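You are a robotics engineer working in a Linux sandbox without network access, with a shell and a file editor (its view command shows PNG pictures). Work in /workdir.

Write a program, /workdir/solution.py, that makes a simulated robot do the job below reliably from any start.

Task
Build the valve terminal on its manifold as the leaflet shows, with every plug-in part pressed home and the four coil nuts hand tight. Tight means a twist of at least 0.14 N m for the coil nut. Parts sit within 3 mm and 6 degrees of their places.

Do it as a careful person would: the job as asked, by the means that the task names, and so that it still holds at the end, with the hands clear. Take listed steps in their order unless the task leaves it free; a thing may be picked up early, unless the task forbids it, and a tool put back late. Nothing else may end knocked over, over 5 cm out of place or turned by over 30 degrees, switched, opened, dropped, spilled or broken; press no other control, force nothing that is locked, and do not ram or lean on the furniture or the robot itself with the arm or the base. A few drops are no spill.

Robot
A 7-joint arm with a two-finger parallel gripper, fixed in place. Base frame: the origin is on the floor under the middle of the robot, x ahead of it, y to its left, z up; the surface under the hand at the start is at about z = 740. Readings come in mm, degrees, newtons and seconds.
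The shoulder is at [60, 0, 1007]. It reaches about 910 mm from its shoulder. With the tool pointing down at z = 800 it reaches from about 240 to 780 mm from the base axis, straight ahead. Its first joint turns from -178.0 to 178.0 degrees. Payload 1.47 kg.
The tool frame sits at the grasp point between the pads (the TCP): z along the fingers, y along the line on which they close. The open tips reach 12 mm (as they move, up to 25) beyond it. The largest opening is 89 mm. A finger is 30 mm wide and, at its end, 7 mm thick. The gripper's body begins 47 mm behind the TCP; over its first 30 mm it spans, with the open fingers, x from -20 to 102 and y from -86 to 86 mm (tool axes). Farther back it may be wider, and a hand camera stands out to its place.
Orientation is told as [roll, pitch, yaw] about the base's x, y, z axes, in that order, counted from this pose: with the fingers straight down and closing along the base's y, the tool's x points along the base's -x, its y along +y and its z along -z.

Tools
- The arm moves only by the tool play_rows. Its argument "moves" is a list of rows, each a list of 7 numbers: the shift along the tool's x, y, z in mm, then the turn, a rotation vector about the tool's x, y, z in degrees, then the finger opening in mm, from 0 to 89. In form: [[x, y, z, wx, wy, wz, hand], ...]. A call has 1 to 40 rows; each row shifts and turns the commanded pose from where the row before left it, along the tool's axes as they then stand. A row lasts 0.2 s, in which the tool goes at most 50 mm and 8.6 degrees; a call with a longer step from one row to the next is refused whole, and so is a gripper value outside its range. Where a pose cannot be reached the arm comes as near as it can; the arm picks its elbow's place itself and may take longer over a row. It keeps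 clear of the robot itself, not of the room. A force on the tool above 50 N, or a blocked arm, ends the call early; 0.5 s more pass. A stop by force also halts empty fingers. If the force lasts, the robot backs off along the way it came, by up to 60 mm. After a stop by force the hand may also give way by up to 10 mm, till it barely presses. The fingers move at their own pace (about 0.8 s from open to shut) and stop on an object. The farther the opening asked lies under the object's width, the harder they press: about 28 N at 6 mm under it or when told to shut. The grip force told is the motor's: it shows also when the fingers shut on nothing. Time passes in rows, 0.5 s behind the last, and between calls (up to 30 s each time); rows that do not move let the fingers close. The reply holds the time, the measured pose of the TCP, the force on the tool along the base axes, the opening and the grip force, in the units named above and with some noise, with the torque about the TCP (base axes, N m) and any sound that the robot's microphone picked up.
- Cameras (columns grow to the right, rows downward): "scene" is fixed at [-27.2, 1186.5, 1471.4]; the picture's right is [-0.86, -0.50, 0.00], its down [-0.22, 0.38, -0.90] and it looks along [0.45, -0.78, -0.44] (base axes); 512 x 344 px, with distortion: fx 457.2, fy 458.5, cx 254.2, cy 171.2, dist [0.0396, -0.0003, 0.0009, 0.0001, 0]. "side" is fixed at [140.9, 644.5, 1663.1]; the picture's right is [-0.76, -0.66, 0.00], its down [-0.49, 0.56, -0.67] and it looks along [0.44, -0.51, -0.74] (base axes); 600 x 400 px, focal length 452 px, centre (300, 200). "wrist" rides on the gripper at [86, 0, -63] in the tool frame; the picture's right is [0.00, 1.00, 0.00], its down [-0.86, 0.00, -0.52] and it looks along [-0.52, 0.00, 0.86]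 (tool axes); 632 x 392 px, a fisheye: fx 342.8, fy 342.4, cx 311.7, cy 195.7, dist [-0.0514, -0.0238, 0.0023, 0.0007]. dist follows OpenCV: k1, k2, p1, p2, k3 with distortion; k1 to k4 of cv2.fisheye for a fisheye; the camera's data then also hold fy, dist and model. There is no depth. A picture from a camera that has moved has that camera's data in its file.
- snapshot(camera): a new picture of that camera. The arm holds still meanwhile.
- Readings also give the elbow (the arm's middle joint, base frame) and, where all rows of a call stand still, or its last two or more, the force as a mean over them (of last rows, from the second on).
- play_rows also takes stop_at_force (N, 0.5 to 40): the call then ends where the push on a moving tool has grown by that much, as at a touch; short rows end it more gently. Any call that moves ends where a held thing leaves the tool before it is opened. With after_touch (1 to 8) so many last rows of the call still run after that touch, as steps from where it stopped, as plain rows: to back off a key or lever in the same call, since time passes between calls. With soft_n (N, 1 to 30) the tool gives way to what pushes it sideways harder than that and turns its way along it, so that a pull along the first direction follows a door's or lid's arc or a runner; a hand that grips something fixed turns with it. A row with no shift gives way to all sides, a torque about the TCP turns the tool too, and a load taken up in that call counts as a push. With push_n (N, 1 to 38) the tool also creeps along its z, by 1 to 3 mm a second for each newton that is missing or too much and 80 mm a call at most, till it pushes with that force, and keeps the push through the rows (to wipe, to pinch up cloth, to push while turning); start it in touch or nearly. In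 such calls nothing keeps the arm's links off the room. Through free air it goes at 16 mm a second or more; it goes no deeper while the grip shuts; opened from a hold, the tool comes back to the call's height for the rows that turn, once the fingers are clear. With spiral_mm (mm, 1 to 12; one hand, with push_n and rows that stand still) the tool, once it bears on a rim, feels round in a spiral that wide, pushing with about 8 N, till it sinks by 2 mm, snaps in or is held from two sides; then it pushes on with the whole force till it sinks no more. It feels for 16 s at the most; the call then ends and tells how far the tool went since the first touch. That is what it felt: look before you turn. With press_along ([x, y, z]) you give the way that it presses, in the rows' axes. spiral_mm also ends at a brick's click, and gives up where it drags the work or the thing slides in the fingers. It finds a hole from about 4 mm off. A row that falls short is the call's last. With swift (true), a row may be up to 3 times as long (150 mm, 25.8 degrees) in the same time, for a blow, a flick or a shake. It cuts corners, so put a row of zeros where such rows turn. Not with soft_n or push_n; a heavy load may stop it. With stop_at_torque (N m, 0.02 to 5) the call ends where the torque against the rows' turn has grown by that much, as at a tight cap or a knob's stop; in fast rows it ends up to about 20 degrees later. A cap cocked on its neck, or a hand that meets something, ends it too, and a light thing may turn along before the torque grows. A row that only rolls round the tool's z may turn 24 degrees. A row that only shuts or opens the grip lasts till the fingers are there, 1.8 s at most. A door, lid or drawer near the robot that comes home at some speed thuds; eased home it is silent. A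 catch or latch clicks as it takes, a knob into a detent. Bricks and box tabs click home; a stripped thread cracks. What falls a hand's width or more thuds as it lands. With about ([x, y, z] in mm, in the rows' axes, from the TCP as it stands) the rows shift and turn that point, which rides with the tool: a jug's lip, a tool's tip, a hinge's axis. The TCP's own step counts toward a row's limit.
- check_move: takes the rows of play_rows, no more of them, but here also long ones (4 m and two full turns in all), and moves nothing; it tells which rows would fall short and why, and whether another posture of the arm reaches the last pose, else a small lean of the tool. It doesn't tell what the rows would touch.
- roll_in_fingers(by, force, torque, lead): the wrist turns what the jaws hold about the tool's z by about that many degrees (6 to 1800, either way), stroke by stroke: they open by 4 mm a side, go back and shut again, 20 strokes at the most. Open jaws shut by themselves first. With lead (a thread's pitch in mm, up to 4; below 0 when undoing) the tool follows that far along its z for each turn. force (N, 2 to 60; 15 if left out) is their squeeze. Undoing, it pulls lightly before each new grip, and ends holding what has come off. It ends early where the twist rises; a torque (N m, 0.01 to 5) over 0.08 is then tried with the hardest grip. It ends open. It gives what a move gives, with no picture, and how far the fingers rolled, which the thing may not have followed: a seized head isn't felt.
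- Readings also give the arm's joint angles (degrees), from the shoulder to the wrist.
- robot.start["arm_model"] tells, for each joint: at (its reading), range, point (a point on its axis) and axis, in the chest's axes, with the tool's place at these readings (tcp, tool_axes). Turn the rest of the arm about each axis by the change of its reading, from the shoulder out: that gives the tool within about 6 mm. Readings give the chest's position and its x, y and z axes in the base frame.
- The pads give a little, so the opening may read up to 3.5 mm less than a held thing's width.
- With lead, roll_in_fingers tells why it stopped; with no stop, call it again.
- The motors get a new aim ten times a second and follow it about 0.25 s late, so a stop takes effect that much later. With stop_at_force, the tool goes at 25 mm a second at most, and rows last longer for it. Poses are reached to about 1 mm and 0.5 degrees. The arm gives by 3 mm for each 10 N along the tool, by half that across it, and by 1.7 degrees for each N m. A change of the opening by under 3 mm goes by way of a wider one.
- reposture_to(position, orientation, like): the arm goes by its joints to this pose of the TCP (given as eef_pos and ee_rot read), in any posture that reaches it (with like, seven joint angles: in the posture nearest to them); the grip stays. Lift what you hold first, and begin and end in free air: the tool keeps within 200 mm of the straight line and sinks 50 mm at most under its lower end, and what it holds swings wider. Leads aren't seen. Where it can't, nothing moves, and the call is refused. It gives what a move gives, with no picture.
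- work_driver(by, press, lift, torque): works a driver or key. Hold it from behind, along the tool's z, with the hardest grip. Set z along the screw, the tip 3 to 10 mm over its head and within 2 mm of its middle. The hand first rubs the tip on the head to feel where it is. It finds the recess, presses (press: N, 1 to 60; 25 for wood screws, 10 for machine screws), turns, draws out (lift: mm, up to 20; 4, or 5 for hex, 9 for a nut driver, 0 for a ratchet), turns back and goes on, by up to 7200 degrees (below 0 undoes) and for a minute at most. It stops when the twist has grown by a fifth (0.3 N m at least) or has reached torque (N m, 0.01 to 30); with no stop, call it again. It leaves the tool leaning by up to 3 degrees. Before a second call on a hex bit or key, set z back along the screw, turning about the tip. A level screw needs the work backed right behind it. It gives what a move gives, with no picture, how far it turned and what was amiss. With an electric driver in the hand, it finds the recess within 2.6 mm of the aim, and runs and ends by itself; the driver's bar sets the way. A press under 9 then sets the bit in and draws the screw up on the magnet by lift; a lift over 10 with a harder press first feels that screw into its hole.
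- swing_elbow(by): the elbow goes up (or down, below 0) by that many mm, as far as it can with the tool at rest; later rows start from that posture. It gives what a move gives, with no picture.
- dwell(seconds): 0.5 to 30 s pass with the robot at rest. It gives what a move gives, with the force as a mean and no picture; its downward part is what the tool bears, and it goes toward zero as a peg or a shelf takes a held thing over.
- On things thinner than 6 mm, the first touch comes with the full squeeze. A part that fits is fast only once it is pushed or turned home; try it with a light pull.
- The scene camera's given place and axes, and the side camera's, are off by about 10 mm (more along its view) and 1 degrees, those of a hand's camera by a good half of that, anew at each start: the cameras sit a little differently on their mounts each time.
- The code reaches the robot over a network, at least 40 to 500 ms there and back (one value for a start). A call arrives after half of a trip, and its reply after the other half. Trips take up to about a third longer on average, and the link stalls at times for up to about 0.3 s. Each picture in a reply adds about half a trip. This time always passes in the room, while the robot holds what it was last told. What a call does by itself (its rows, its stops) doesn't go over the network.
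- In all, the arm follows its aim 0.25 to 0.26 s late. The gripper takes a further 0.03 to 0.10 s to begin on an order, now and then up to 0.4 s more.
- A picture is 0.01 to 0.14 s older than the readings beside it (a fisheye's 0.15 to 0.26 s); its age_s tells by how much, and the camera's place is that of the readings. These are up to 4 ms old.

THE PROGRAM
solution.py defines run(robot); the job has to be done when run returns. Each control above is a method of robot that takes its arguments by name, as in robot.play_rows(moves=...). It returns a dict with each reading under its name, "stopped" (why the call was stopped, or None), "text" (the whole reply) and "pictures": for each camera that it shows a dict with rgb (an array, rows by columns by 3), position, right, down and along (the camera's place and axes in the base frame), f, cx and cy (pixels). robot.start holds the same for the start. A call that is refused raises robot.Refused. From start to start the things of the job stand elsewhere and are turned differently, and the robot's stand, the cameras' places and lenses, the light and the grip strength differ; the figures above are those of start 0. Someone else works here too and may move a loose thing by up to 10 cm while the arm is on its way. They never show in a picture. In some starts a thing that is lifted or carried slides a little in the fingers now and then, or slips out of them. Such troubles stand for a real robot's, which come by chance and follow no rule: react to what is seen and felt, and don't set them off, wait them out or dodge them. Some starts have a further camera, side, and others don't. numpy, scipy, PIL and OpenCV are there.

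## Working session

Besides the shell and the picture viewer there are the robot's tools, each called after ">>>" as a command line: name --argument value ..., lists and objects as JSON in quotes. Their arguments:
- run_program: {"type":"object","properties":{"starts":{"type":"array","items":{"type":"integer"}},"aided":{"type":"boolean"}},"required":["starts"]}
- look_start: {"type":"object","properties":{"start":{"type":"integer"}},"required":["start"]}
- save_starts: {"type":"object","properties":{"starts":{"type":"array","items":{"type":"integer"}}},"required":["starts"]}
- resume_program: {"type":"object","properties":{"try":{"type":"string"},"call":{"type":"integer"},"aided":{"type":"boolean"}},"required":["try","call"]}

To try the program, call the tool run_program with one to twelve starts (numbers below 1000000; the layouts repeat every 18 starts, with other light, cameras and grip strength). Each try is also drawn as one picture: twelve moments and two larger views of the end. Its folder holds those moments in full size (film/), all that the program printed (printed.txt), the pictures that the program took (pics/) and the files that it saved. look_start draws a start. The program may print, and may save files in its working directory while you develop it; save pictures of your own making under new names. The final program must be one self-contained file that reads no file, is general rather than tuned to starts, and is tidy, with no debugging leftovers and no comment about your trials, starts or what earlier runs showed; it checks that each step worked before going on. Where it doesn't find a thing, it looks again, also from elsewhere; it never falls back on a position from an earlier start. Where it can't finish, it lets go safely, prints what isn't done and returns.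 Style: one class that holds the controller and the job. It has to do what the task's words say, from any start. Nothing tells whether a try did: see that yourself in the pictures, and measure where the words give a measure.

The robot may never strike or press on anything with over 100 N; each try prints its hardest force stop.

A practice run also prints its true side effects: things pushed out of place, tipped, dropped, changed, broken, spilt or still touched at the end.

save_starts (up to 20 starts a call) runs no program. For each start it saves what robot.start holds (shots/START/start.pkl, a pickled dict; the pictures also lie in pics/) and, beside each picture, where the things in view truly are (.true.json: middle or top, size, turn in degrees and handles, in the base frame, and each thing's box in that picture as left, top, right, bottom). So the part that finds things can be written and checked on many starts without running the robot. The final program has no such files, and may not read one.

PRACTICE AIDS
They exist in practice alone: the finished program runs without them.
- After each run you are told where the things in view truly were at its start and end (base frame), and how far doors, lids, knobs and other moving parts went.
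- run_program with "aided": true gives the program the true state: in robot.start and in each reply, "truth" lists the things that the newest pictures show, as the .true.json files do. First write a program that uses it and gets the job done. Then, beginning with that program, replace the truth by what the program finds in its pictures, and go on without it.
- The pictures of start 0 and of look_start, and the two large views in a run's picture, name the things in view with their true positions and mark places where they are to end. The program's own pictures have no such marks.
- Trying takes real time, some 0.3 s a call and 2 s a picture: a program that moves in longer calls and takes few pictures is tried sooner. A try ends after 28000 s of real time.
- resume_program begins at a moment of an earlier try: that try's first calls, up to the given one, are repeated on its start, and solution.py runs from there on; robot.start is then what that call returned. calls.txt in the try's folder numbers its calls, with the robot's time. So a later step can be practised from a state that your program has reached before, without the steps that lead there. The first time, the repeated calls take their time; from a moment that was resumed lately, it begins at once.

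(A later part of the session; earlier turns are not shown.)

```bash
cd /workdir; cat core.py
```

```text
"""Builds the valve terminal: bus module and plate, valves, coils, nuts, gauge and silencers.

Lengths are in mm, angles in degrees, poses are 4 x 4 matrices in the base frame.  All things are
found by matching solid models to pictures of the hand camera, which is calibrated on the manifold.
"""
import functools
import itertools
from collections import Counter
from types import SimpleNamespace

import cv2
import numpy as np
from numpy.linalg import inv, norm
from scipy.spatial.transform import Rotation

cv2.setNumThreads(1)

# ---------------------------------------------------------------- poses

AHEAD, LEFT, UP = np.eye(3)
DOWN = np.diag([-1.0, 1.0, -1.0])  # axes of the tool when it points straight down


def turn(vector):
    return Rotation.from_rotvec(vector, degrees=True).as_matrix()


def turn_of(matrix):
    return Rotation.from_matrix(matrix[..., :3, :3]).as_rotvec(degrees=True)


def pose_of(axes=np.eye(3), place=(0, 0, 0)):
    axes, place = np.asarray(axes), np.asarray(place)
    pose = np.zeros(np.broadcast_shapes(axes.shape[:-2], place.shape[:-1]) + (4, 4))
    pose[..., :3, :3], pose[..., :3, 3], pose[..., 3, 3] = axes, place, 1
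    return pose


def shifted(pose, shift):
    return pose_of(pose[..., :3, :3], pose[..., :3, 3] + shift)


def apply(pose, points):
    """Points (n, 3) under one pose or a stack of poses."""
    return points @ np.swapaxes(pose[..., :3, :3], -1, -2) + pose[..., None, :3, 3]


def unit(vector):
    return vector / (norm(vector, axis=-1, keepdims=True) + 1e-12)


def angle(a, b):
    return np.degrees(np.arccos(np.clip((unit(a) * unit(b)).sum(-1), -1, 1)))


def turn_between(a, b):
    """The shortest turn, as a vector, that takes direction a to direction b."""
    return unit(np.cross(a, b)) * angle(a, b)[..., None]


def grid(*axes):
    return np.stack(np.meshgrid(*axes, indexing="ij"), -1).reshape(-1, len(axes)).astype(float)


# ---------------------------------------------------------------- solid models

PAINTS = ("table", "tray", "grey", "white", "black", "brass", "blue", "green", "yellow", "red", "shade", "shiny")


def block(x0, x1, y0, y1, z0, z1, paint="black"):
    return [(x0, y0), (x1, y0), (x1, y1), (x0, y1)], z0, z1, paint


def rod(x, y, radius, z0, z1, paint="black"):
    sides = 24 if radius > 10 else 14
    around = np.arange(sides) * 2 * np.pi / sides
    return (x, y) + radius * (1 + 3.3 / sides**2) * np.c_[np.cos(around), np.sin(around)], z0, z1, paint


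def scatter(count):
    """Evenly spread points in the unit square."""
    return (0.5 + np.arange(round(count))[:, None] * [0.7548777, 0.5698403]) % 1


SIGHTS = np.array([turn(360 * around * UP) @ (np.sqrt(high * (1 - high)) * 2, 0, 2 * high - 1)
                   for around, high in zip(np.arange(600) * 0.618034, np.linspace(0, 1, 600))])  # all directions


def make_solid(prisms):
    """A union of convex prisms, each given by its bounding planes."""
    planes, firsts, corners = [], [], []
    for outline, z0, z1, _ in prisms:
        low = np.c_[outline, np.full(len(outline), z0)]
        outward = unit(np.cross(np.roll(low, -1, 0) - low, UP))
        firsts.append(len(planes))
        planes += [*np.c_[outward, (outward * low).sum(1)], (0, 0, 1, z1), (0, 0, -1, -z0)]
        corners += [*low, *(low + (z1 - z0) * UP)]
    corners = np.array(corners)
    middle = (corners.min(0) + corners.max(0)) / 2
    return SimpleNamespace(prisms=prisms, planes=np.array(planes), firsts=np.array(firsts), corners=corners, middle=middle,
                           radius=norm(corners - middle, axis=1).max())


def make_shape(prisms, skin_step=4.0, edge_step=2.5, **more):
    """A solid with sample points on its painted skin and along its edges."""
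    shape, skin, edges = SimpleNamespace(**vars(make_solid(prisms)), **more), [], []
    for outline, z0, z1, paint in prisms:
        low = np.c_[outline, np.full(len(outline), z0)]
        sides, rise = np.roll(low, -1, 0) - low, (z1 - z0) * UP
        lengths, outward = norm(sides, axis=1), unit(np.cross(sides, UP))
        for along, high in scatter(lengths.sum() * (z1 - z0) / skin_step**2):
            at = np.interp(along * lengths.sum(), np.r_[0, lengths.cumsum()], np.arange(len(low) + 1))
            i = int(at)
            skin.append((*(low[i] + sides[i] * (at - i) + rise * high), *outward[i], PAINTS.index(paint)))
        size = np.ptp(low, axis=0)[:2]
        spots = low.min(0)[:2] + scatter(size.prod() / skin_step**2) * size
        spots = spots[(spots @ outward[:, :2].T < (outward * low).sum(1)).all(1)]
        skin += [(*spot, z, 0, 0, side, PAINTS.index(paint)) for z, side in ((z0, -1), (z1, 1)) for spot in spots]
        for i, corner in enumerate(low):
            lines = [(corner + rise, sides[i], outward[i], UP, 0)]
            if z1 - z0 > 0.5:
                lines += [(corner, sides[i], outward[i], -UP, 0), (corner, rise, outward[i - 1], outward[i], len(low) > 4)]
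            for start, run, a, b, smooth in lines:
                count = max(1, round(norm(run) / edge_step))
                edges += [(*(start + run * (k + 0.5) / count), *unit(run), *a, *b, smooth) for k in range(count)]
    skin, edges = np.array(skin), np.array(edges)
    skin = skin[~inside(shape, skin[:, :3] + 0.05 * skin[:, 3:6])]
    shape.skin, shape.normals, shape.paints = skin[:, :3], skin[:, 3:6], skin[:, 6].astype(int)
    shape.shows = (SIGHTS @ skin[:, 3:6].T).clip(0) * skin_step**2  # the area that each skin point shows to each sight
    if skin_step < 5:
        shape.shows *= [first_hit(shape, skin[:, :3] + 0.1 * skin[:, 3:6], sight[None]) == np.inf for sight in SIGHTS]
    at, a, b = edges[:, :3], 0.05 * edges[:, 6:9], 0.05 * edges[:, 9:12]
    past_a, past_b, beyond = inside(shape, at + a - b), inside(shape, at + b - a), inside(shape, at + a + b)
    shape.edges = edges[(~past_a & ~past_b) | ((past_a ^ past_b) & beyond)]
    return shape


def inside(shape, points):
    outside = points @ shape.planes[:, :3].T > shape.planes[:, 3]
    return ~np.logical_or.reduceat(outside, shape.firsts, axis=-1).all(-1)


def first_hit(shape, origins, rays):
    """How many ray lengths ahead each ray first lies within the shape (inf: never)."""
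    planes = shape.planes.astype(np.float32)
    slope = np.float32(rays) @ planes[:, :3].T + np.float32(1e-12)
    reach = (planes[:, 3] - np.float32(origins) @ planes[:, :3].T) / slope
    enter = np.maximum.reduceat(np.where(slope < 0, reach, 0), shape.firsts, axis=-1).clip(0)
    leave = np.minimum.reduceat(np.where(slope > 0, reach, np.inf), shape.firsts, axis=-1)
    return np.where(enter < leave, enter, np.inf).min(-1)


def hidden_by(things, points, eye):
    hidden = np.zeros(len(points), bool)
    for thing in things:
        centre = apply(thing.pose, thing.shape.middle)[0] - eye
        near = norm(np.cross(unit(points - eye), centre), axis=1) < thing.shape.radius
        if near.any():
            back = inv(thing.pose)
            own, own_eye = apply(back, points[near]), apply(back, eye)
            hidden[near] |= first_hit(thing.shape, own_eye, own - own_eye) < 0.99
    return hidden


def make_thing(shape, pose, kind=None):
    return SimpleNamespace(shape=shape, pose=pose, kind=kind)


def middle_of(thing):
    return apply(thing.pose, thing.shape.middle)[0]


def nudged(shape, pose, steps, axes=np.eye(3)):
    """The pose shifted along the axes and turned about them, through the shape's middle."""
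    steps = np.asarray(steps, float)
    centre, twist = apply(pose, shape.middle)[0], turn(steps[..., 3:] @ axes.T)
    return pose_of(twist, centre + steps[..., :3] @ axes.T - twist @ centre) @ pose


def part_shape(prisms, grips, rests, entry, skin_step=4.0, is_round=False, topples=False):
    """A part to build in.

    grips: closing axis, point, width, and how far the hand may lean from the part's axis to build it in.
    rests: the directions that may point up when it lies.  entry: how far above its place it first touches.
    """
    return make_shape(prisms, skin_step, grips=grips, rests=unit(np.array(rests, float)), entry=entry, round=is_round, topples=topples)


BOX_RESTS = (UP, LEFT, -LEFT, AHEAD, -AHEAD, -UP)


def valve_shape(colour):
    fittings = [rod(x, 0, r, z0, z1, paint) for x in (-24, -10) for r, z0, z1, paint in ((4.6, 34, 38.5, colour), (5, 38.5, 42, "blue"))]
    return part_shape([block(-32, 32, -11, 11, 0, 22, colour), block(-32, 0, -11, 11, 22, 34, colour), block(-32.1, -32, -10, 10, 9, 21, "shiny"),
                       rod(15, 0, 4.4, 22, 55, "shiny"), rod(15, 0, 4.4, 55, 55.1, "grey"), *fittings],
                      [(LEFT, (-2, 0, 15), 22, 16), (AHEAD, (0, 0, 12), 64, 16), (AHEAD, (15, 0, 47), 9, -1)], BOX_RESTS[:5], 7)


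# Each part's frame has its origin at the foot and, once built in, the manifold's axes.
PARTS = {
    "bus module": part_shape(
        [block(-32, 32, -17, 17, 0, 42, "grey"), block(-29, 29, -15, 15, 42, 42.2, "white"), rod(16, 0, 6, 42.2, 52, "grey"),
         rod(16, 0, 4.5, 52, 52.2), *[rod(-7, y, 2.5, 42.2, 42.4, led) for y, led in ((8, "green"), (0, "yellow"), (-8, "red"))]],
        [(LEFT, (0, 0, 25), 34, 16), (AHEAD, (0, 0, 22), 64, 16)], BOX_RESTS[:5], 7),
    "blanking plate": part_shape(
        [block(-32, 32, -11, 11, 0, 20), ([(-26.5, 0), (-11, -7.5), (-11, 7.5)], 20, 20.2, "white")],
        [(LEFT, (0, 0, 12), 22, 16), (AHEAD, (0, 0, 11), 64, 16)], BOX_RESTS, 7, 3.2),
    **{colour + " valve": valve_shape(colour) for colour in ("blue", "green", "yellow", "red")},
    "coil": part_shape(
        [block(-14, 14, -12, 12, 0, 26), block(14, 23, -9, 9, 4, 22, "grey"), rod(0, 0, 5.3, -0.2, 26.2),
         block(-10, 10, -12.2, 12.2, 8.5, 17.5, "grey")],
        [(LEFT, (0, 0, 14), 24, 16), (AHEAD, (4.5, 0, 13), 37, -1)], BOX_RESTS[:5], 33, 3.0),
    "nut": part_shape([rod(0, 0, 11, 0, 12, "brass"), rod(0, 0, 4, -0.2, 12.2, "brass")],
                      [(LEFT, (0, 0, 6), 22, 10)], (UP, AHEAD), 7, 2.2, True),
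    "gauge": part_shape([rod(0, 0, 5, 0, 11, "brass"), rod(0, 0, 8, 11, 25, "brass"), rod(0, 0, 19.8, 25, 43),
                         rod(0, 0, 18, 43, 43.4, "white")],
                        [(LEFT, (0, 0, 34), 40, 62)], (UP, AHEAD, (0.86, 0, 0.51), -UP), 12, 3.5, True, True),
    "silencer": part_shape([rod(0, 0, 4, 0, 11.5), rod(0, 0, 7.7, 11.5, 18), rod(0, 0, 7.9, 18, 47.5, "white")],
                           [(LEFT, (0, 0, 32), 16, 62)], (UP, AHEAD, -UP), 12, 2.5, True, True),
}

# The manifold's frame: origin on the bench under station 3, x away from the labels, y toward BUS.
DECK = 34
STATIONS = {1: 92, 2: 46, 3: 0, 4: -46, 5: -92}
PINS = [(21, 141)] + [(16, y) for y in STATIONS.values()]
LABELS = [(141, 17), (-135, 15.9), (-173, 15.9)] + [(y, 9.8) for y in STATIONS.values()]
MANIFOLD = make_shape(
    [block(-36, 36, -196, 161, 6, DECK, "grey"), block(-55.6, 44.6, -198.4, 170.5, 0, 6, "grey"),
     *[rod(side * x, y, 3.4 - side / 2, DECK, DECK + 7, "brass") for x, y in PINS for side in (-1, 1)],
     *[block(-52.8, -39.1, y - half, y + half, 6, 6.2) for y, half in LABELS]], 10, 4)
MANIFOLD_OUTLINE = make_solid([block(-36, 36, -196, 161, 0, DECK), block(-56, 45, -199, 171, 0, 6), block(-8, 8, -215, -196, 0, 29)])
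PIN_ROWS = make_solid([block(side * x - 5, side * x + 5, y - 5, y + 5, DECK, DECK + 7) for x, y in PINS for side in (-1, 1)])
CARTONS = make_solid([block(328, 440, -620, 620, 0, 48)])
WALLS = make_solid([block(435, 520, -840, 800, 0, 400), block(-400, 520, -840, -755, 0, 400)])
BEYOND_BENCH = make_solid([block(-9000, 9000, *sides, -1, 0) for sides in ((-9000, -615), (592, 9000))]
                          + [block(*sides, -9000, 9000, -1, 0) for sides in ((-9000, -343), (400, 9000))])
LEAFLET = make_shape([block(0, 297, -210, 210, -2, 0, "white")], 16, 10)
LEAFLET_OUTLINE = make_solid([block(-4, 305, -218, 218, -8, 3)])


def tray_shape(half, *extra):
    rims = [block(x - 1.5, x + 1.5, -half, half, 4, 12, "tray") for x in (-114, 114)]
    rims += [block(-115.5, 115.5, y - 1.5, y + 1.5, 4, 12, "tray") for y in (1.5 - half, half - 1.5)]
    return make_shape([block(-115.5, 115.5, -half, half, 0, 4, "tray"), *rims, *extra], 10, 8)


# What else stands on the bench, and where the search for it begins.
FURNISHINGS = ((LEAFLET, pose_of(turn(-60 * LEFT), (230, -12, 5.7))), (tray_shape(109), pose_of(place=(50, 315, 0))),
               (tray_shape(121, block(58.5, 95.5, -88, 97, 4, 20, "tray")), pose_of(place=(50, -355, 0))))

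# The leaflet's steps in their order: each part and its place on the manifold.
VALVES = {1: "blue valve", 2: "green valve", 4: "yellow valve", 5: "red valve"}
STEPS = [("bus module", (0, 141, DECK)), ("blanking plate", (0, STATIONS[3], DECK)),
         *[(valve, (0, STATIONS[station], DECK)) for station, valve in VALVES.items()],
         *[(kind, (15, STATIONS[station], DECK + height)) for kind, height in (("coil", 22), ("nut", 48)) for station in VALVES],
         ("silencer", (22, -135, DECK - 12)), ("silencer", (-22, -135, DECK - 12)), ("gauge", (0, -176, DECK - 12))]

# ---------------------------------------------------------------- height maps

MAP_CORNER, MAP_SIZE = np.array([100, -1100]), np.array([1050, 2100])


def make_terrain(things, bench, margins=(0, 1, 3, 5, 8, 20, 45)):
    """The things' heights over the bench on a 1 mm grid, widened by each margin (or narrowed, below 0)."""
    heights, layers = np.zeros(MAP_SIZE, np.uint8), {}
    for thing in things:
        back = inv(thing.pose)
        for prism in (make_solid([prism]) for prism in thing.shape.prisms):
            corners = apply(thing.pose, prism.corners)[:, :2] - MAP_CORNER
            (x0, y0), (x1, y1) = np.clip([corners.min(0), corners.max(0) + 1], 0, MAP_SIZE).astype(int)
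            cells = grid(np.arange(x0, x1), np.arange(y0, y1), [0]) + (*MAP_CORNER, bench + 255)
            tops = (255.4 - first_hit(prism, apply(back, cells), -back[None, :3, 2])).clip(0).reshape(x1 - x0, y1 - y0)
            heights[x0:x1, y0:y1] = np.maximum(heights[x0:x1, y0:y1], tops)
    for margin in margins:
        brush = cv2.getStructuringElement(cv2.MORPH_ELLIPSE if 1 < margin < 6 else cv2.MORPH_RECT, (2 * abs(margin) + 1,) * 2)
        layers[margin] = (cv2.erode if margin < 0 else cv2.dilate)(heights, brush)
    return SimpleNamespace(layers=layers, bench=bench)


def cells_of(points):
    return tuple(np.moveaxis((points[..., :2] - MAP_CORNER + 0.5).clip(0, MAP_SIZE - 1).astype(int), -1, 0))


def height_at(terrain, points, margin=0):
    return terrain.layers[margin][cells_of(points)] + np.float64(terrain.bench)


def gap_under(terrain, points, margin):
    """The least height of each set of points over the terrain."""
    return (points[..., 2] - height_at(terrain, points, margin)).min(-1)


def grounded(terrain, points):
    """The points moved onto the lowest surface close by."""
    return points + (height_at(terrain, points, -3) - points[..., 2])[..., None] * UP


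# ---------------------------------------------------------------- the hand

CAMERA = pose_of([[0, -0.856, -0.517], [1, 0, 0], [0, -0.517, 0.856]], (86.06, 0, -63))
FINGER_STEPS = ((0, 19, 7.5), (19, 38, 14), (38, 48, 22), (48, 72, 35))  # from, to (behind the tip), thickness


def tip_depth(opening):
    """How far the finger tips reach beyond the TCP."""
    return np.sqrt(55**2 - (opening / 2 - 8.9) ** 2) - 30.04


def finger_blocks(opening):
    tip, half = tip_depth(opening), opening / 2
    return [block(-15, 15, *sorted((side * half, side * (half + thick))), tip - far, tip - near)
            for side in (-1, 1) for near, far, thick in FINGER_STEPS]


# ---------------------------------------------------------------- pictures


def project(view, points):
    local = (points - view.pose[:3, 3]) @ view.pose[:3, :3]
    off_axis = np.hypot(local[..., 0], local[..., 1]) + 1e-9
    theta = np.arctan2(off_axis, local[..., 2]).clip(0, 1.3)
    bent = theta * np.polyval(view.lens, theta**2)
    return local[..., :2] * (bent / off_axis)[..., None] * view.focal + view.centre


def slopes(view, points):
    """Pixels moved for each mm along the base axes: (..., 2, 3)."""
    return np.stack([project(view, points + step) - project(view, points - step) for step in np.eye(3) / 2], -1)


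def pixels(image, spots):
    """Flat indices of the nearest pixels; what lies outside lands on the picture's border."""
    height, width = image.shape[-2:]
    return (spots[..., 1] + 0.5).clip(0, height - 1).astype(int) * width + (spots[..., 0] + 0.5).clip(0, width - 1).astype(int)


def make_view(picture, tool, opening, mount):
    """A picture taken with the hand at pose `tool`; mount is the camera's true pose in its nominal one."""
    view = SimpleNamespace(rgb=np.asarray(picture["rgb"], np.uint8), told=tool @ CAMERA,
                           focal=np.array([picture["f"], picture["fy"]]), centre=np.array([picture["cx"], picture["cy"]]),
                           lens=np.r_[picture["dist"][3::-1], 1], tool=tool, opening=opening)
    view.pose = view.told @ mount
    view.free = free_pixels(view)
    return view


def free_pixels(view):
    """The pixels that show the scene rather than the fingers or the lens's rim."""
    height, width = view.rgb.shape[:2]
    free = np.zeros((height, width), np.uint8)
    cv2.circle(free, tuple(view.centre.astype(int).tolist()), 318, 1, -1)
    free[:3] = free[-3:] = free[:, :3] = free[:, -3:] = 0
    for outline, z0, z1, _ in finger_blocks(view.opening):
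        (x0, y0), _, (x1, y1), _ = outline
        points = grid(np.linspace(x0 - 1.5, x1 + 1.5, 3), (y0 - 1.5, y1 + 1.5), (z0 - 1.5, z1 + 1.5))
        spots = project(view, apply(view.tool, points))
        cv2.fillConvexPoly(free, cv2.convexHull(spots.round().astype(np.int32)), 0)
    return free.astype(bool)


def in_sight(view, points):
    return view.free.ravel()[pixels(view.free, project(view, points))]


def colour_features(rgb):
    """Brightness and two hues, all logarithmic."""
    logs = np.log(rgb + np.float32(8))
    return np.stack([logs.mean(-1), logs[..., 0] - logs[..., 1], logs[..., 2] - logs[..., 1]], -1)


# ---------------------------------------------------------------- fitting models to edges


def visible_edges(shape, pose, view, others):
    """Points on the edges that the view shows, in the base frame, and the edges' directions."""
    eye = apply(inv(pose), view.pose[:3, 3])[0]
    at, run, a, b, smooth = np.split(shape.edges, [3, 6, 9, 12], 1)
    sees_a, sees_b = ((eye - at) * a).sum(1) > 0, ((eye - at) * b).sum(1) > 0
    keep = np.where(smooth[:, 0] > 0, sees_a ^ sees_b, sees_a | sees_b) & in_sight(view, apply(pose, at))
    lifted = (at + 0.08 * (a * sees_a[:, None] + b * sees_b[:, None]))[keep]
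    keep[keep] = first_hit(shape, lifted, eye - lifted) > 1
    keep[keep] = ~hidden_by(others, apply(pose, at[keep]), view.pose[:3, 3])
    return apply(pose, at[keep]), run[keep] @ pose[:3, :3].T


def nearest_steps(view, spots, across, reach):
    """Offset and strength of the likeliest colour step on a line through each spot."""
    offsets = np.arange(-reach - 1.5, reach + 1.6, 0.5)
    lines = spots[:, None] + offsets[:, None] * across[:, None]
    profile = sum(cv2.remap(view.rgb, np.float32(lines + side * across[:, None, ::-1] * (1, -1)), None, cv2.INTER_LINEAR).astype(np.float32)
                  for side in (-1, 0, 1))
    profile = np.log(profile / 3 + 25)
    profile = (profile[:, 2:] + profile[:, 1:-1] + profile[:, :-2]) / 3
    step, offsets = norm(profile[:, 2:] - profile[:, :-2], axis=2) / np.sqrt(3), offsets[3:-3]
    before, here, after = step[:, :-2], step[:, 1:-1], step[:, 2:]
    peaks = here * ((here >= before) & (here >= after))
    best = np.arange(len(spots)), np.argmax(np.sqrt(peaks) * np.exp(-0.5 * (offsets / reach) ** 2), 1)
    fine = ((before - after) / np.minimum(before - 2 * here + after, -1e-6))[best].clip(-1, 1)
    return offsets[best[1]] + fine / 4, peaks[best]


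def seek_edges(shape, pose, view, steps, axes, others=()):
    """How well the picture's edges support the shape's, for each step away from the pose."""
    at, run = visible_edges(shape, pose, view, others)
    if len(at) < 8:
        return np.zeros(len(steps))
    at, run = at[::len(at) // 160 + 1], run[::len(at) // 160 + 1]
    along = np.einsum("nij,nj->ni", slopes(view, at), run)
    bins = np.round(np.arctan2(along[:, 0], -along[:, 1]) * 8 / np.pi).astype(int) % 8
    logs = cv2.GaussianBlur(np.log(view.rgb + np.float32(25)), (0, 0), 1.2)
    dx, dy = cv2.Sobel(logs, -1, 1, 0), cv2.Sobel(logs, -1, 0, 1)
    rises = np.array([norm(dx * np.float32(np.cos(a)) + dy * np.float32(np.sin(a)), axis=2) for a in np.arange(8) * np.pi / 8])
    support = (rises - np.roll(rises, 4, 0)).clip(0) * view.free
    blur = 0.5 * view.focal[0] / norm(at.mean(0) - view.pose[:3, 3])
    support = np.array([cv2.GaussianBlur(layer / (layer + 0.3), (0, 0), blur).ravel() for layer in support])
    moves = nudged(shape, pose, steps, axes) @ inv(pose)
    return np.concatenate([support[bins, pixels(view.free, project(view, apply(moves[i:i + 500], at)))].mean(1)
                           for i in range(0, len(steps), 500)])


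def fit_edges(shape, pose, views, slack, reaches=(4, 3, 2, 2), others=(), axes=np.eye(3), mount=None):
    """Moves a pose till the shape's edges lie on the pictures' edges.

    slack: how far the shape may shift along and turn about the given axes.  With a mount, the
    camera's mount is fitted as well.  Gives the pose, the share of edges that were met, and the mount.
    """
    stiffness = np.r_[slack, [1e-4] * 6 if mount is None else [15, 15, 15, 2, 2, 2]] ** -2.0
    total, met = np.zeros(12), 0.0
    for reach in reaches:
        centre, rows = apply(pose, shape.middle)[0], []
        for view in views:
            at, run = visible_edges(shape, pose, view, others)
            if len(at):
                slope = slopes(view, at)
                across = unit(np.einsum("nij,nj->ni", slope, run)[:, ::-1] * (1, -1))
                offset, strength = nearest_steps(view, project(view, at), across, reach)
                pull, eye_axes = np.einsum("ni,nij->nj", across, slope), view.pose[:3, :3]
                rows.append(np.c_[pull @ axes, np.radians(np.cross(at - centre, pull)) @ axes, -pull @ eye_axes,
                                  -np.radians(np.cross(at - view.pose[:3, 3], pull)) @ eye_axes,
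                                  offset, ((strength - 0.015) / 0.1).clip(0, 1)])
        if not rows:
            break
        rows, change = np.vstack(rows), np.zeros(12)
        effect, offset, trust = rows[:, :12], rows[:, 12], rows[:, 13]
        for scale in (1, 0.5, 0.3, 0.25, 0.25):
            weighted = effect.T * trust / (1 + ((offset - effect @ change) / (scale * reach)) ** 2)
            change = np.linalg.solve(weighted @ effect + np.diag(stiffness), weighted @ offset - stiffness * total)
        total += change
        met = np.mean((abs(offset - effect @ change) < 1) & (trust > 0.15))
        pose = nudged(shape, pose, change[:6], axes)
        if mount is not None:
            mount = mount @ pose_of(turn(change[9:]), change[6:9])
            for view in views:
                view.pose = view.told @ mount
    return pose, met, mount


def find_manifold(view, bench):
    """Rough pose of the manifold and how sure it is, by its grey body, dark labels and brass pins."""
    light, redness, blueness = np.moveaxis(colour_features(view.rgb), -1, 0)
    dark = (cv2.GaussianBlur(light, (0, 0), 8) - light).clip(-0.3, 0.3)
    brassy = cv2.morphologyEx(redness - blueness, cv2.MORPH_TOPHAT, np.ones((15, 15))).clip(0, 0.5)
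    x, y = np.meshgrid(np.arange(-70, 60, 2), np.arange(-210, 180, 2), indexing="ij")
    body = (abs(x) < 36) & (y > -196) & (y < 161) | (x < 0) & (x > -62) & (y > -198) & (y < 170)
    labels = sum((abs(x + 46) < 7) & (abs(y - at) < half) for at, half in LABELS)[:16]
    pins = sum(np.exp(-((abs(x) - px) ** 2 + (y - py) ** 2) / 32) for px, py in PINS)
    cues = (redness.clip(-0.05, 0.2), DECK, -1.0 * body), (dark, 6, labels), (brassy, DECK + 4, pins)
    area = grid(np.arange(-250, 250, 2), np.arange(-550, 550, 2), [0]).reshape(250, 550, 3)
    grain = np.random.default_rng(0).normal(0, 0.01, area.shape[:2])
    best = -1, None
    for yaw in range(-24, 25, 2):
        floor, match = area @ turn(yaw * UP).T + (580, 0, bench), 0
        for image, height, template in cues:
            flat = cv2.remap(image, np.float32(project(view, floor + height * UP)), None, cv2.INTER_LINEAR,
                             borderValue=float(np.median(image)))
            match = match + cv2.matchTemplate(np.float32(flat + grain), np.float32(template), cv2.TM_CCOEFF_NORMED)[:251 - len(x)]
        i, j = np.unravel_index(match.argmax(), match.shape)
        if match[i, j] > best[0]:
            best = match[i, j], pose_of(turn(yaw * UP), floor[i + 35, j + 105])
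    return best
```

```bash
cd /workdir; cat find.py hooks.py build.sh rp.py od.py
```

```text
# ---------------------------------------------------------------- colours

BENCH_RGB = np.array([120, 100, 78])  # pictures are balanced so that the bench has this colour
# paint, weight, then mean and spread of brightness, and mean, trend with brightness and spread of both hues
COLOURS = (
    ("table", 4.0, 4.70, 0.16, 0.161, -0.06, 0.016, -0.216, 0.10, 0.024),
    ("table", 1.0, 4.30, 0.25, 0.190, -0.06, 0.022, -0.265, 0.10, 0.035),
    ("tray", 2.0, 5.20, 0.13, 0.027, -0.01, 0.009, -0.170, 0.06, 0.014),
    ("shade", 0.6, 4.80, 0.30, 0.045, -0.05, 0.016, -0.225, 0.13, 0.028),
    ("grey", 1.0, 4.40, 0.30, 0.004, -0.07, 0.022, -0.100, 0.09, 0.030),
    ("white", 0.7, 5.00, 0.28, 0.022, -0.05, 0.016, -0.120, 0.09, 0.020),
    ("white", 0.4, 5.38, 0.18, -0.018, 0.00, 0.016, -0.055, 0.02, 0.024),
    ("black", 1.0, 3.30, 0.36, 0.055, -0.03, 0.050, -0.125, 0.02, 0.070),
    ("black", 0.6, 3.98, 0.17, -0.012, 0.00, 0.020, -0.026, 0.01, 0.024),
    ("brass", 0.5, 4.00, 0.30, 0.220, -0.16, 0.030, -0.630, 0.25, 0.090),
    ("brass", 0.5, 4.80, 0.32, 0.116, -0.03, 0.020, -0.500, 0.07, 0.055),
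    ("brass", 0.1, 5.40, 0.20, 0.060, -0.20, 0.040, -0.330, 0.30, 0.080),
    ("blue", 1.0, 4.17, 0.45, -0.360, -0.10, 0.115, 0.380, 0.10, 0.095),
    ("green", 1.0, 4.05, 0.45, -0.520, -0.03, 0.150, -0.420, 0.19, 0.065),
    ("yellow", 1.0, 4.30, 0.40, 0.235, -0.10, 0.030, -0.940, 0.35, 0.115),
    ("red", 1.0, 4.00, 0.45, 0.830, -0.17, 0.160, -0.190, 0.18, 0.065),
)
ALIKE = (("grey", "white", 45), ("grey", "black", 45), ("brass", "yellow", 45), ("white", "shade", 60), ("tray", "shade", 100))


def paint_shares(rgb):
    """For each paint and pixel, how likely the pixel shows that paint."""
    light, redness, blueness = np.moveaxis(colour_features(rgb), -1, 0)
    shares = np.zeros((len(PAINTS), *light.shape), np.float32)
    for paint, weight, mean, spread, red, red_trend, red_spread, blue, blue_trend, blue_spread in COLOURS:
        step = light - mean
        off = (step / spread) ** 2 + ((redness - red - red_trend * step) / red_spread) ** 2
        off += ((blueness - blue - blue_trend * step) / blue_spread) ** 2
        shares[PAINTS.index(paint)] += weight / (spread * red_spread * blue_spread) / (1 + off / 5) ** 4
    return shares / shares.sum(0)


def colour_balance(views, manifold):
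    """Gains for red, green and blue that give the bench beside the manifold its standard colour."""
    points = apply(manifold, grid(np.r_[-200:-80:8, 70:190:8], np.arange(-190, 190, 8), [0]))
    seen = [view.rgb.reshape(-1, 3)[pixels(view.free, project(view, points[in_sight(view, points)]))] for view in views]
    return np.float32(BENCH_RGB / np.median(np.vstack(seen), 0))


def rate_paints(view, balance):
    """Rates each pixel for each paint, from -40 (another paint) to 60 (this one); 0 tells nothing."""
    shares = paint_shares(cv2.GaussianBlur(view.rgb * balance, (3, 3), 0.6))
    rates = 100 * shares - 40
    for *pair, likeness in ALIKE:
        for own, other in itertools.permutations(map(PAINTS.index, pair)):
            rates[own] += likeness * shares[other]
    rates[:, view.rgb.max(-1) >= 250] = -40 * (np.array(PAINTS) == "black")[:, None]
    rates[PAINTS.index("shiny")] = 0
    view.rates = (rates * view.free).astype(np.int8)


def mask_paints(view, clutter):
    """clutter: (thing, paints) pairs; where the thing shows, these paints are no sign of a loose part."""
    rays = rays_of(view, grid(np.arange(1, view.free.shape[0], 3), np.arange(1, view.free.shape[1], 3))[:, ::-1])
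    for thing, paints in clutter:
        back = inv(thing.pose)
        shown = first_hit(thing.shape, apply(back, view.pose[:3, 3]), rays @ back[:3, :3].T) < np.inf
        shown = cv2.resize(np.uint8(shown).reshape((view.free.shape[0] + 1) // 3, -1), view.free.shape[::-1])
        shown = cv2.dilate(shown, np.ones((5, 5))) > 0
        for paint in map(PAINTS.index, paints):
            view.rates[paint][shown] = view.rates[paint][shown].clip(None, 0)


def rays_of(view, spots):
    flat = (spots - view.centre) / view.focal
    angles = np.linspace(0, 1.3, 80)
    theta = np.interp(norm(flat, axis=1), angles * np.polyval(view.lens, angles**2), angles)
    return np.c_[unit(flat) * np.sin(theta)[:, None], np.cos(theta)] @ view.pose[:3, :3].T


def skin_rates(shape, poses, view, every=1):
    """For each pose and skin point: the rate of its paint at its pixel, and the area that it shows."""
    sight = np.einsum("mji,mj->mi", poses[:, :3, :3], view.pose[:3, 3] - poses[:, :3, 3]) - shape.middle
    spots = pixels(view.free, project(view, apply(poses, shape.skin[::every])))
    return view.rates.reshape(len(PAINTS), -1)[shape.paints[::every], spots], shape.shows[(sight @ SIGHTS.T).argmax(1), ::every]


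def paint_score(shape, poses, views, every=1):
    """How much of the shape's skin, less what speaks against it, the pictures show at each pose."""
    return sum(np.multiply(*skin_rates(shape, poses, view, every)).sum(1) for view in views) * every / 100 / len(views)


def agreement(thing, views, others=()):
    """The mean rate of a thing's skin and the share of it in sight; what other things explain is left out."""
    total = shown = whole = 1e-9
    for view in views:
        (rates,), (areas,) = skin_rates(thing.shape, thing.pose[None], view)
        eye = view.pose[:3, 3]
        rates = rates * ~hidden_by(others, eye + 2 * (apply(thing.pose, thing.shape.skin) - eye), eye)
        total, shown, whole = total + areas @ rates, shown + areas @ (rates != 0), whole + areas.sum()
    return total / shown, shown / whole


def climb(shape, pose, views, spread, rounds=8, axes=np.eye(3), every=1):
    """Improves a pose's paint score by trying ever smaller shifts along and turns about the given axes."""
    steps = np.random.default_rng(0).normal(size=(rounds, 18, 6)) * spread
    for shrink, half in zip(np.geomspace(1, 0.2, rounds), steps):
        tries = np.r_[half, -half] * shrink
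        order = np.argsort(-paint_score(shape, nudged(shape, pose, tries, axes), views, every))
        pose = nudged(shape, pose, np.array([0.4, 0.27, 0.18, 0.1, 0.05]) @ tries[order[:5]], axes)
    return pose


# ---------------------------------------------------------------- finding things


def find_furnishing(shape, pose, views):
    """The pose of a tray or the leaflet within some 10 cm of the given one, and the share of its edges met."""
    poses = nudged(shape, pose, grid(np.arange(-100, 101, 25), np.arange(-100, 101, 25), [0], [0], [0], (-16, 0, 16)))
    pose = climb(shape, poses[paint_score(shape, poses, views, 6).argmax()], views, (20, 20, 0, 0, 0, 7), 12, every=3)
    fits = [fit_edges(shape, shifted(pose, aside * LEFT), views, (10, 10, 0.01, 0.01, 0.01, 3), (6, 4, 3, 2)) for aside in (-10, 0, 10)]
    return max(fits, key=lambda fit: fit[1])[:2]


def resting(shape, axes, place):
    """The pose with these axes whose middle is over the place and whose lowest point is at its height."""
    lowest = (axes[..., 2, :] @ shape.corners.T).min(-1)
    return pose_of(axes, place - (axes @ shape.middle) * (1, 1, 0) - lowest[..., None] * UP)


def lying_axes(shape):
    """The ways in which a part can lie on a level surface."""
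    ways = []
    for up in shape.rests:
        yaws = np.arange(0, 1 if shape.round and abs(up[2]) > 0.99 else 360, 20)
        ways += list(turn(yaws[:, None] * UP) @ turn(turn_between(up + 1e-6 * LEFT, UP)))
    return np.array(ways)


def facing_views(views, point, blinds):
    """The nearest views that show the point."""
    around = point + grid((-12, 12), (-12, 12), [0])
    views = [view for view in views if in_sight(view, around).all() and not hidden_by(blinds, point[None], view.pose[:3, 3])[0]]
    return sorted(views, key=lambda view: norm(view.pose[:3, 3] - point))[:8]


def alike(shape, a, b):
    return angle(a[:, 2], b[:, 2]) < 50 and (shape.round or angle(a[:, 0], b[:, 0]) < 50)


def overlap(a, b):
    core = a.shape.middle + 0.7 * (a.shape.skin[::5] - a.shape.middle)
    return inside(b.shape, apply(inv(b.pose) @ a.pose, core)).mean() > 0.1


def guesses_at(kind, place, views):
    """A few different ways in which a part of this kind may lie at the place, scored by its paints."""
    shape, ways = PARTS[kind], lying_axes(PARTS[kind])
    poses = resting(shape, ways[:, None], place + grid((-1, 0, 1), (-1, 0, 1), [0]) * shape.radius / 5)
    scores = paint_score(shape, poses.reshape(-1, 4, 4), views[:4], 5).reshape(len(ways), -1)
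    best = scores.max(1)
    upright = np.where(ways[:, 2, 2] > 0.99, best, -np.inf).argmax()
    picks, guesses = [upright] if shape.round else [upright, (upright + 9) % 18], []  # a box also turned end for end
    for way in np.argsort(-best):
        if len(picks) < 5 and best[way] > 0.6 * best.max() and not any(alike(shape, ways[way], ways[pick]) for pick in picks):
            picks.append(way)
    for way in picks if best.max() > 0 else ():
        guess = make_thing(shape, climb(shape, poses[way, scores[way].argmax()], views, (4, 4, 0, 0, 0, 7), 7, every=3), kind)
        guess.views, guess.met = views, None
        guess.score = paint_score(shape, guess.pose[None], views)[0] * (1.15 if guess.pose[2, 2] > 0.99 else 1)
        guesses.append(guess)
    return guesses


def settled(shape, pose, views, floor, others):
    """A guessed pose fitted to the edges: lying level or, where the floor has a step, leaning."""
    level = resting(shape, pose[:3, :3], grounded(floor, apply(pose, shape.middle)[0]))
    level = climb(shape, level, views, (1.5, 1.5, 0, 0, 0, 4), 5, every=2)
    level, met, _ = fit_edges(shape, level, views, (4, 4, 0.01, 0.01, 0.01, 8), (3, 2, 2), others)
    if np.ptp(height_at(floor, apply(level, shape.middle + 1.3 * (shape.corners - shape.middle)))) < 2:
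        return level, met
    leaning = climb(shape, level, views, (2, 2, 2, 7, 7, 4), 8, every=2)
    leaning, met_leaning, _ = fit_edges(shape, leaning, views, (4, 4, 4, 12, 12, 12), (3, 3, 2, 2), others)
    differs = 4 < angle(leaning[:3, :3] @ level[2, :3], UP) < 35 or leaning[2, 3] - level[2, 3] > 2
    return (leaning, met_leaning) if differs and met_leaning > met + 0.05 else (level, met)


def likely_places(shape, count, views, places, sights):
    """The places on the grid over which most views show the shape's main paints."""
    own, signs = np.flatnonzero(np.bincount(shape.paints)[:PAINTS.index("shade")] > 0.1 * len(shape.paints)), []
    rates = [view.rates[own].max(0).ravel() for view in views]
    for height, spots in sights.items():
        if height < shape.corners[:, 2].max():
            seen = sum(np.float32(view.free.ravel()[at]) for view, at in zip(views, spots))
            sign = (sum(np.float32(rate[at]) for rate, at in zip(rates, spots)) - 10) / seen.clip(3) - 40 * (seen < 2)
            signs.append(cv2.GaussianBlur(np.float32(sign), (0, 0), shape.radius / 16))
    signs = (np.max(signs, 0) + np.mean(signs, 0)) / 2
    peaks = (signs == cv2.dilate(signs, np.ones((7, 7)))) & (signs > -15)
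    return places[peaks][np.argsort(-signs[peaks])[:count + 20]]


def find_parts(views, wanted, places, floor, blinds, known):
    """The wanted parts (a Counter of kinds) that lie on a grid of places; known things are not taken for them."""
    places, guesses, found = grounded(floor, places), [], []
    sights = {height: [np.int32(pixels(view.free, project(view, places + height * UP)) * (norm(places - view.pose[:3, 3], axis=-1) < 540))
                       for view in views] for height in (8, 20, 34)}
    for kind, count in wanted.items():
        for place in likely_places(PARTS[kind], count, views, places, sights):
            facing = facing_views(views, place + 14 * UP, blinds)
            guesses += guesses_at(kind, place, facing) if len(facing) > 1 else []
    guesses.sort(key=lambda guess: -guess.score)
    for guess in guesses:
        if any(overlap(guess, thing) for thing in known + found):
            continue
        rate, share = agreement(guess, guess.views, known + found)
        rivals = [rival for rival in guesses if rival.met is None and rival.score > 0.75 * guess.score and overlap(rival, guess)][:5]
        if rate < 12 or share < 0.15 or not rivals:
            continue
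        for rival in rivals:
            rival.pose, rival.met = settled(rival.shape, rival.pose, guess.views, floor, blinds + known + found)
            rival.worth = paint_score(rival.shape, rival.pose[None], guess.views)[0] * rival.met * (1.3 if rival.pose[2, 2] > 0.9 else 1)
        best = max(rivals, key=lambda rival: rival.worth)
        rate, share = agreement(best, best.views, known + found)
        if best.met + rate / 200 > 0.58 and rate > 12:
            best.worth *= share
            found.append(best)
    found.sort(key=lambda part: -part.worth)
    return [make_thing(part.shape, part.pose, kind) for kind, count in wanted.items()
            for part in [part for part in found if part.kind == kind][:count]]


# ================= dev hooks (not in the final file)
import time as _t, pickle as _p, resource as _r, traceback as _tb
np.set_printoptions(suppress=True, precision=1, linewidth=250)
_F = open('log.txt', 'w', buffering=1); _S = SimpleNamespace(depth=0, t=0, n=0, calls=0, job=None, truth=None, view=None)
def L(*a): print(f'{_S.calls:4d} {_S.t:6.0f}', ' ' * _S.depth, *a, file=_F)
_STD = ('pictures','truth','text','elbow','chest position','chest axes','joint angles','time_s','wrist','scene','side',"joints allow a turn about the tool's z of",'stopped','eef_pos','ee_rot','force','mean force','ft_torque','width','finger_force','arm_model')
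class _Proxy:
    def __init__(s, r): s.r = r; s.start = r.start; s.Refused = r.Refused
    def __getattr__(s, name):
        def f(**k):
            _S.calls += 1; o = getattr(s.r, name)(**k); _S.t = o.get('time_s', _S.t)
            if 'truth' in o: _S.truth = o['truth']
            if name == 'check_move':
                if 'would fall short' in o: L('. check', o['text'][:230].replace('\n', ' '))
            elif name != 'snapshot':
                opt = {a: (np.round(b, 2).tolist() if a != 'moves' else len(b)) for a, b in k.items() if a not in ('press_along', 'about')}
                L('.', opt, o['eef_pos'], o['ee_rot'], 'F', o.get('mean force', o['force']), 'Tz', o['ft_torque'][2], 'w', o['width'], o['finger_force'], ('STOP ' + str(o['stopped'])[:90]) if o['stopped'] else '', {a: b for a, b in o.items() if a not in _STD} or '')
            return o
        return f
def _true(kind, place):
    name = {'coil': 'solenoid coil', 'nut': 'coil nut'}.get(kind, 'air valve' if 'valve' in kind else kind)
    c = [t for t in _S.truth or [] if t['name'] == name]
    return min(c, key=lambda t: norm(np.array(t['centre']) - place)) if c else None
def _err(kind, pose):
    c = apply(pose, PARTS[kind].middle)[0]; t = _true(kind, c)
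    if not t: return ''
    return f"ERR {c - t['centre']} yaw {0 if PARTS[kind].round else (np.degrees(np.arctan2(pose[1, 0], pose[0, 0])) - t['yaw'] - 90 + 180) % 360 - 180:.1f} tilt {angle(pose[:3, 2], UP):.0f}/{t['tilt']}"
def _wrap(name, before=None, after=None):
    f = getattr(ValveTerminal, name)
    def g(self, *a, **k):
        L('>', name, before(self, *a, **k) if before else ''); _S.depth += 1; c = _t.process_time(); _S.where = getattr(_S, 'where', []) + [name]
        try: r = f(self, *a, **k)
        except Exception as e: L('!!', name, repr(e)); raise
        finally: _S.depth -= 1; _S.where.pop()
        if after: L('<', name, after(self, r, *a, **k), f'cpu {_t.process_time() - c:.1f}')
        return r
    setattr(ValveTerminal, name, g)
def _rel(j, p): return apply(inv(j.manifold), p)[0].round()
def _state(j):
    c = lambda ts: [(t.kind, t.pose) for t in ts]
    return dict(manifold=j.manifold, mount=j.mount, balance=j.balance, furn=[t.pose for t in j.furnishings], loose=c(j.loose), built=c(j.built), steps=j.steps,
                held=j.held and (j.held.part.kind, j.held.hold, j.held.width, j.held.most_lean), opening=j.opening, calls=_S.calls)
_look = ValveTerminal.look
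def _l(self):
    v = _look(self); _S.n += 1; _S.view = v
    d = {k: x for k, x in vars(v).items() if k not in ('rgb', 'free')}; d.update(png=cv2.imencode('.png', v.rgb)[1].tobytes(), truth=_S.truth, where=list(_S.where), state=_state(self), subject=getattr(_S, 'subject', None))
    _p.dump(d, open(f'v{_S.n:03d}.pkl', 'wb')); L('picture', _S.n); return v
ValveTerminal.look = _l
_fit = fit_edges
def fit_edges(shape, pose, views, *a, **k):
    r = _fit(shape, pose, views, *a, **k); _S.met = r[1]
    if _S.where[-1] in ('find_manifold',): L('met', round(r[1], 2), r[0][:3, 3], r[2][:3, 3])
    return r
_ag = agreement
def agreement(*a):
    _S.ag = _ag(*a); return _S.ag
_ff = find_furnishing
def find_furnishing(*a):
    r = _ff(*a); L('furnishing', _rel(_S.job, r[0][:3, 3]), round(r[1], 2)); return r
def _subj(j, t): _S.subject = (t.kind, t.pose); _S.pose = t.pose; return f'{t.kind} {_rel(j, middle_of(t))}'
def _h0(j): _S.hold = j.held.hold; return ''
def _h1(j, r):
    d = inv(j.held.hold) @ _S.hold; mid = j.held.part.shape.middle
    return f"{r} met {_S.met:.2f} moved {(apply(inv(j.held.hold), mid) - apply(inv(_S.hold), mid))[0]} pitch {turn_of(d)[1]:.1f} new {_err(j.held.part.kind, j.tool @ inv(j.held.hold))} old {_err(j.held.part.kind, j.tool @ inv(_S.hold))}"
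_found = lambda j, r, *a: f"{len(j.loose)} missing {dict(j.missing())} " + '; '.join(f'{p.kind} {_rel(j, middle_of(p))} {_err(p.kind, p.pose)}' for p in j.loose if _true(p.kind, middle_of(p)) and norm(_true(p.kind, middle_of(p))['centre'] - middle_of(p)) > 2.5)
_wrap('find_manifold'); _wrap('survey', None, _found); _wrap('look_round', lambda j, p: _rel(j, p), _found)
_wrap('confirm', _subj, lambda j, r, p: f'{r} met {_S.met:.2f} rate {_S.ag[0]:.0f} moved {(p.pose - _S.pose)[:3, 3]} {_err(p.kind, p.pose)}')
_wrap('look_in_hand', _h0, _h1); _wrap('inspect', _subj, lambda j, r, t: f'{np.round(r, 1)} met {_S.met:.2f} {_err(t.kind, t.pose)}')
_wrap('plan_grasps', None, lambda j, r, *a: len(r))
_wrap('reachable_grasp', None, lambda j, r, *a: f'{r[0].part.kind} {_rel(j, middle_of(r[0].part))} cost {r[0].cost:.1f} lean {angle(r[0].hold[:3, 2], -UP):.0f} tilt {angle(r[0].tool[:3, 2], -UP):.0f} twist {to_polar(r[0].tool)[5]:.0f} w {r[0].width}/{r[0].opening} hold {r[0].hold[:3, 3]}')
_wrap('build_in', lambda j, k, g: f'{k} ========')
_wrap('plug_in', lambda j, t: f'home z {t[2, 3]:.1f} off {(j.tool - t)[:3, 3]}', lambda j, r, t: r)
for _n in ('pick', 'park', 'bring_over', 'press', 'start_nut', 'tighten', 'drag', 'align_coil', 'recover', 'finish'):
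    if hasattr(ValveTerminal, _n): _wrap(_n)
def run(robot):
    _S.where = ['run']; j = _S.job = ValveTerminal(_Proxy(robot))
    try:
        RESUME(j) if 'RESUME' in globals() else j.run()
    except Exception: L(_tb.format_exc()); print(_tb.format_exc()[-500:])
    print('time', round(_S.t), 'cpu', round(_t.process_time()), 'MB', _r.getrusage(0).ru_maxrss // 1024, 'pics', _S.n)
#!/bin/sh
# build.sh dev [extra files] | final
cd /workdir
if [ "$1" = final ]; then cat core.py find.py plan.py job.py > solution.py; else shift; cat core.py find.py plan.py job.py hooks.py "$@" > solution.py; fi
python3 -m py_compile solution.py
"""replay helpers for dev runs"""
import od
from od import *
exec(open('/workdir/job.py').read(),od.__dict__)
ValveTerminal=od.ValveTerminal
T=make_thing
def raw(run,n): return rec(f'/workdir/runs/{run}/v{n:03d}.pkl')
def load(run,n,mount=None):
    d=raw(run,n); v=SimpleNamespace(**d); v.rgb=cv2.imdecode(np.frombuffer(d['png'],np.uint8),1); del v.png; v.n=n
    if mount is not None: v.pose=v.told@mount
    v.free=free_pixels(v); return v
def job(run,n):
    s=raw(run,n)['state']; j=ValveTerminal.__new__(ValveTerminal); mk=lambda l:[T(PARTS[k],p,k) for k,p in l]
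    j.manifold,j.mount,j.balance,j.steps,j.opening=s['manifold'],s['mount'],s['balance'],s['steps'],s['opening']; j.surveys=1
    j.furnishings=[T(sh,p) for (sh,_),p in zip(FURNISHINGS,s['furn'])]; j.loose=mk(s['loose']); j.built=mk(s['built']); h=s['held']
    j.held=h and SimpleNamespace(part=T(PARTS[h[0]],None,h[0]),hold=h[1],width=h[2],most_lean=h[3]); return j
def groups(run,word):
    """picture numbers of each survey / look_round"""
    out=[];cur=None
    for l in open(f'/workdir/runs/{run}/log.txt'):
        w=l.split()
        if len(w)<4: continue
        if w[2]=='>' and w[3]==word: cur=[]; out.append(cur)
        elif w[2]=='<' and w[3]==word: cur=None
        elif w[2]=='picture' and cur is not None: cur.append(int(w[3]))
    return [g for g in out if g]
def show(v,path=None):
    return v.rgb[...,::-1]
"""offline data helpers"""
import pickle,glob,time,os
exec(''.join(open('/workdir/'+f+'.py').read() for f in ('core','find','plan')))
from mont import mont
np.set_printoptions(suppress=True,precision=2,linewidth=220)
def rec(f): return pickle.load(open(f,'rb'))
def toolpose(o): return pose_of(Rotation.from_euler('xyz',o['ee_rot'],degrees=True).as_matrix()@DOWN,o['eef_pos'])
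def offs(fs): return np.median([np.array(r['pic']['position'])-(toolpose(r['o'])@CAMERA)[:3,3] for r in map(rec,fs)],0)
def ld(f,mount):
    r=rec(f); v=make_view(r['pic'],toolpose(r['o']),r['o']['width'],mount); v.truth=r['snap'].get('truth'); v.name=f; return v
SURV=['s%d%d'%(a,b) for a in(0,1) for b in range(7)]; CAL=['c%d'%k for k in range(6)]
def layout(i,names=SURV):
    man,mount=pickle.load(open('cal2.pkl','rb'))[i]
    return man,[ld(f'data/{i}/{n}.pkl',mount) for n in names]
def truthlist(tr):
    out=[];k=0
    for t in tr:
        n={'solenoid coil':'coil','coil nut':'nut'}.get(t['name'],t['name'])
        if n=='air valve': n=('blue','green','yellow','red')[k%4]+' valve'; k+=1
        if n not in PARTS: continue
        s=PARTS[n]; R=turn((t['yaw']+90)*UP); c=np.array(t['centre'],float)
        out.append(SimpleNamespace(kind=n,shape=s,pose=pose_of(R,np.r_[(c-R@s.middle)[:2],t['foot_top_z'][0]]),tilt=t['tilt'],centre=c,yaw=t['yaw']+90))
    return out
def fulltruth(vs): return truthlist(max((v.truth for v in vs),key=len))
def overlay(v,things,sc=1,im=None,col=(0,0,255)):
    im=cv2.resize(v.rgb[...,::-1],None,fx=sc,fy=sc,interpolation=cv2.INTER_CUBIC) if im is None else im
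    for t in things:
        at,_=visible_edges(t.shape,t.pose,v,())
        for q in project(v,at): cv2.circle(im,tuple(((q+.5)*sc).astype(int).tolist()),1 if sc>1 else 0,col,-1)
    return im
def crop(v,t,size=200,margin=1.4):
    c=apply(t.pose,t.shape.middle)[0]; px=t.shape.radius*margin*343/norm(c-v.pose[:3,3]); sc=size/2/px; q=project(v,c)
    M=np.array([[sc,0,size/2-sc*q[0]],[0,sc,size/2-sc*q[1]]]); im=cv2.warpAffine(v.rgb[...,::-1],M,(size,size),flags=cv2.INTER_CUBIC)
    at,_=visible_edges(t.shape,t.pose,v,())
    for u in project(v,at): cv2.circle(im,tuple((M@[*u,1]).round().astype(int).tolist()),0,(0,0,255) if 'red' not in getattr(t,'kind','') else (0,255,255),-1)
    return im
```

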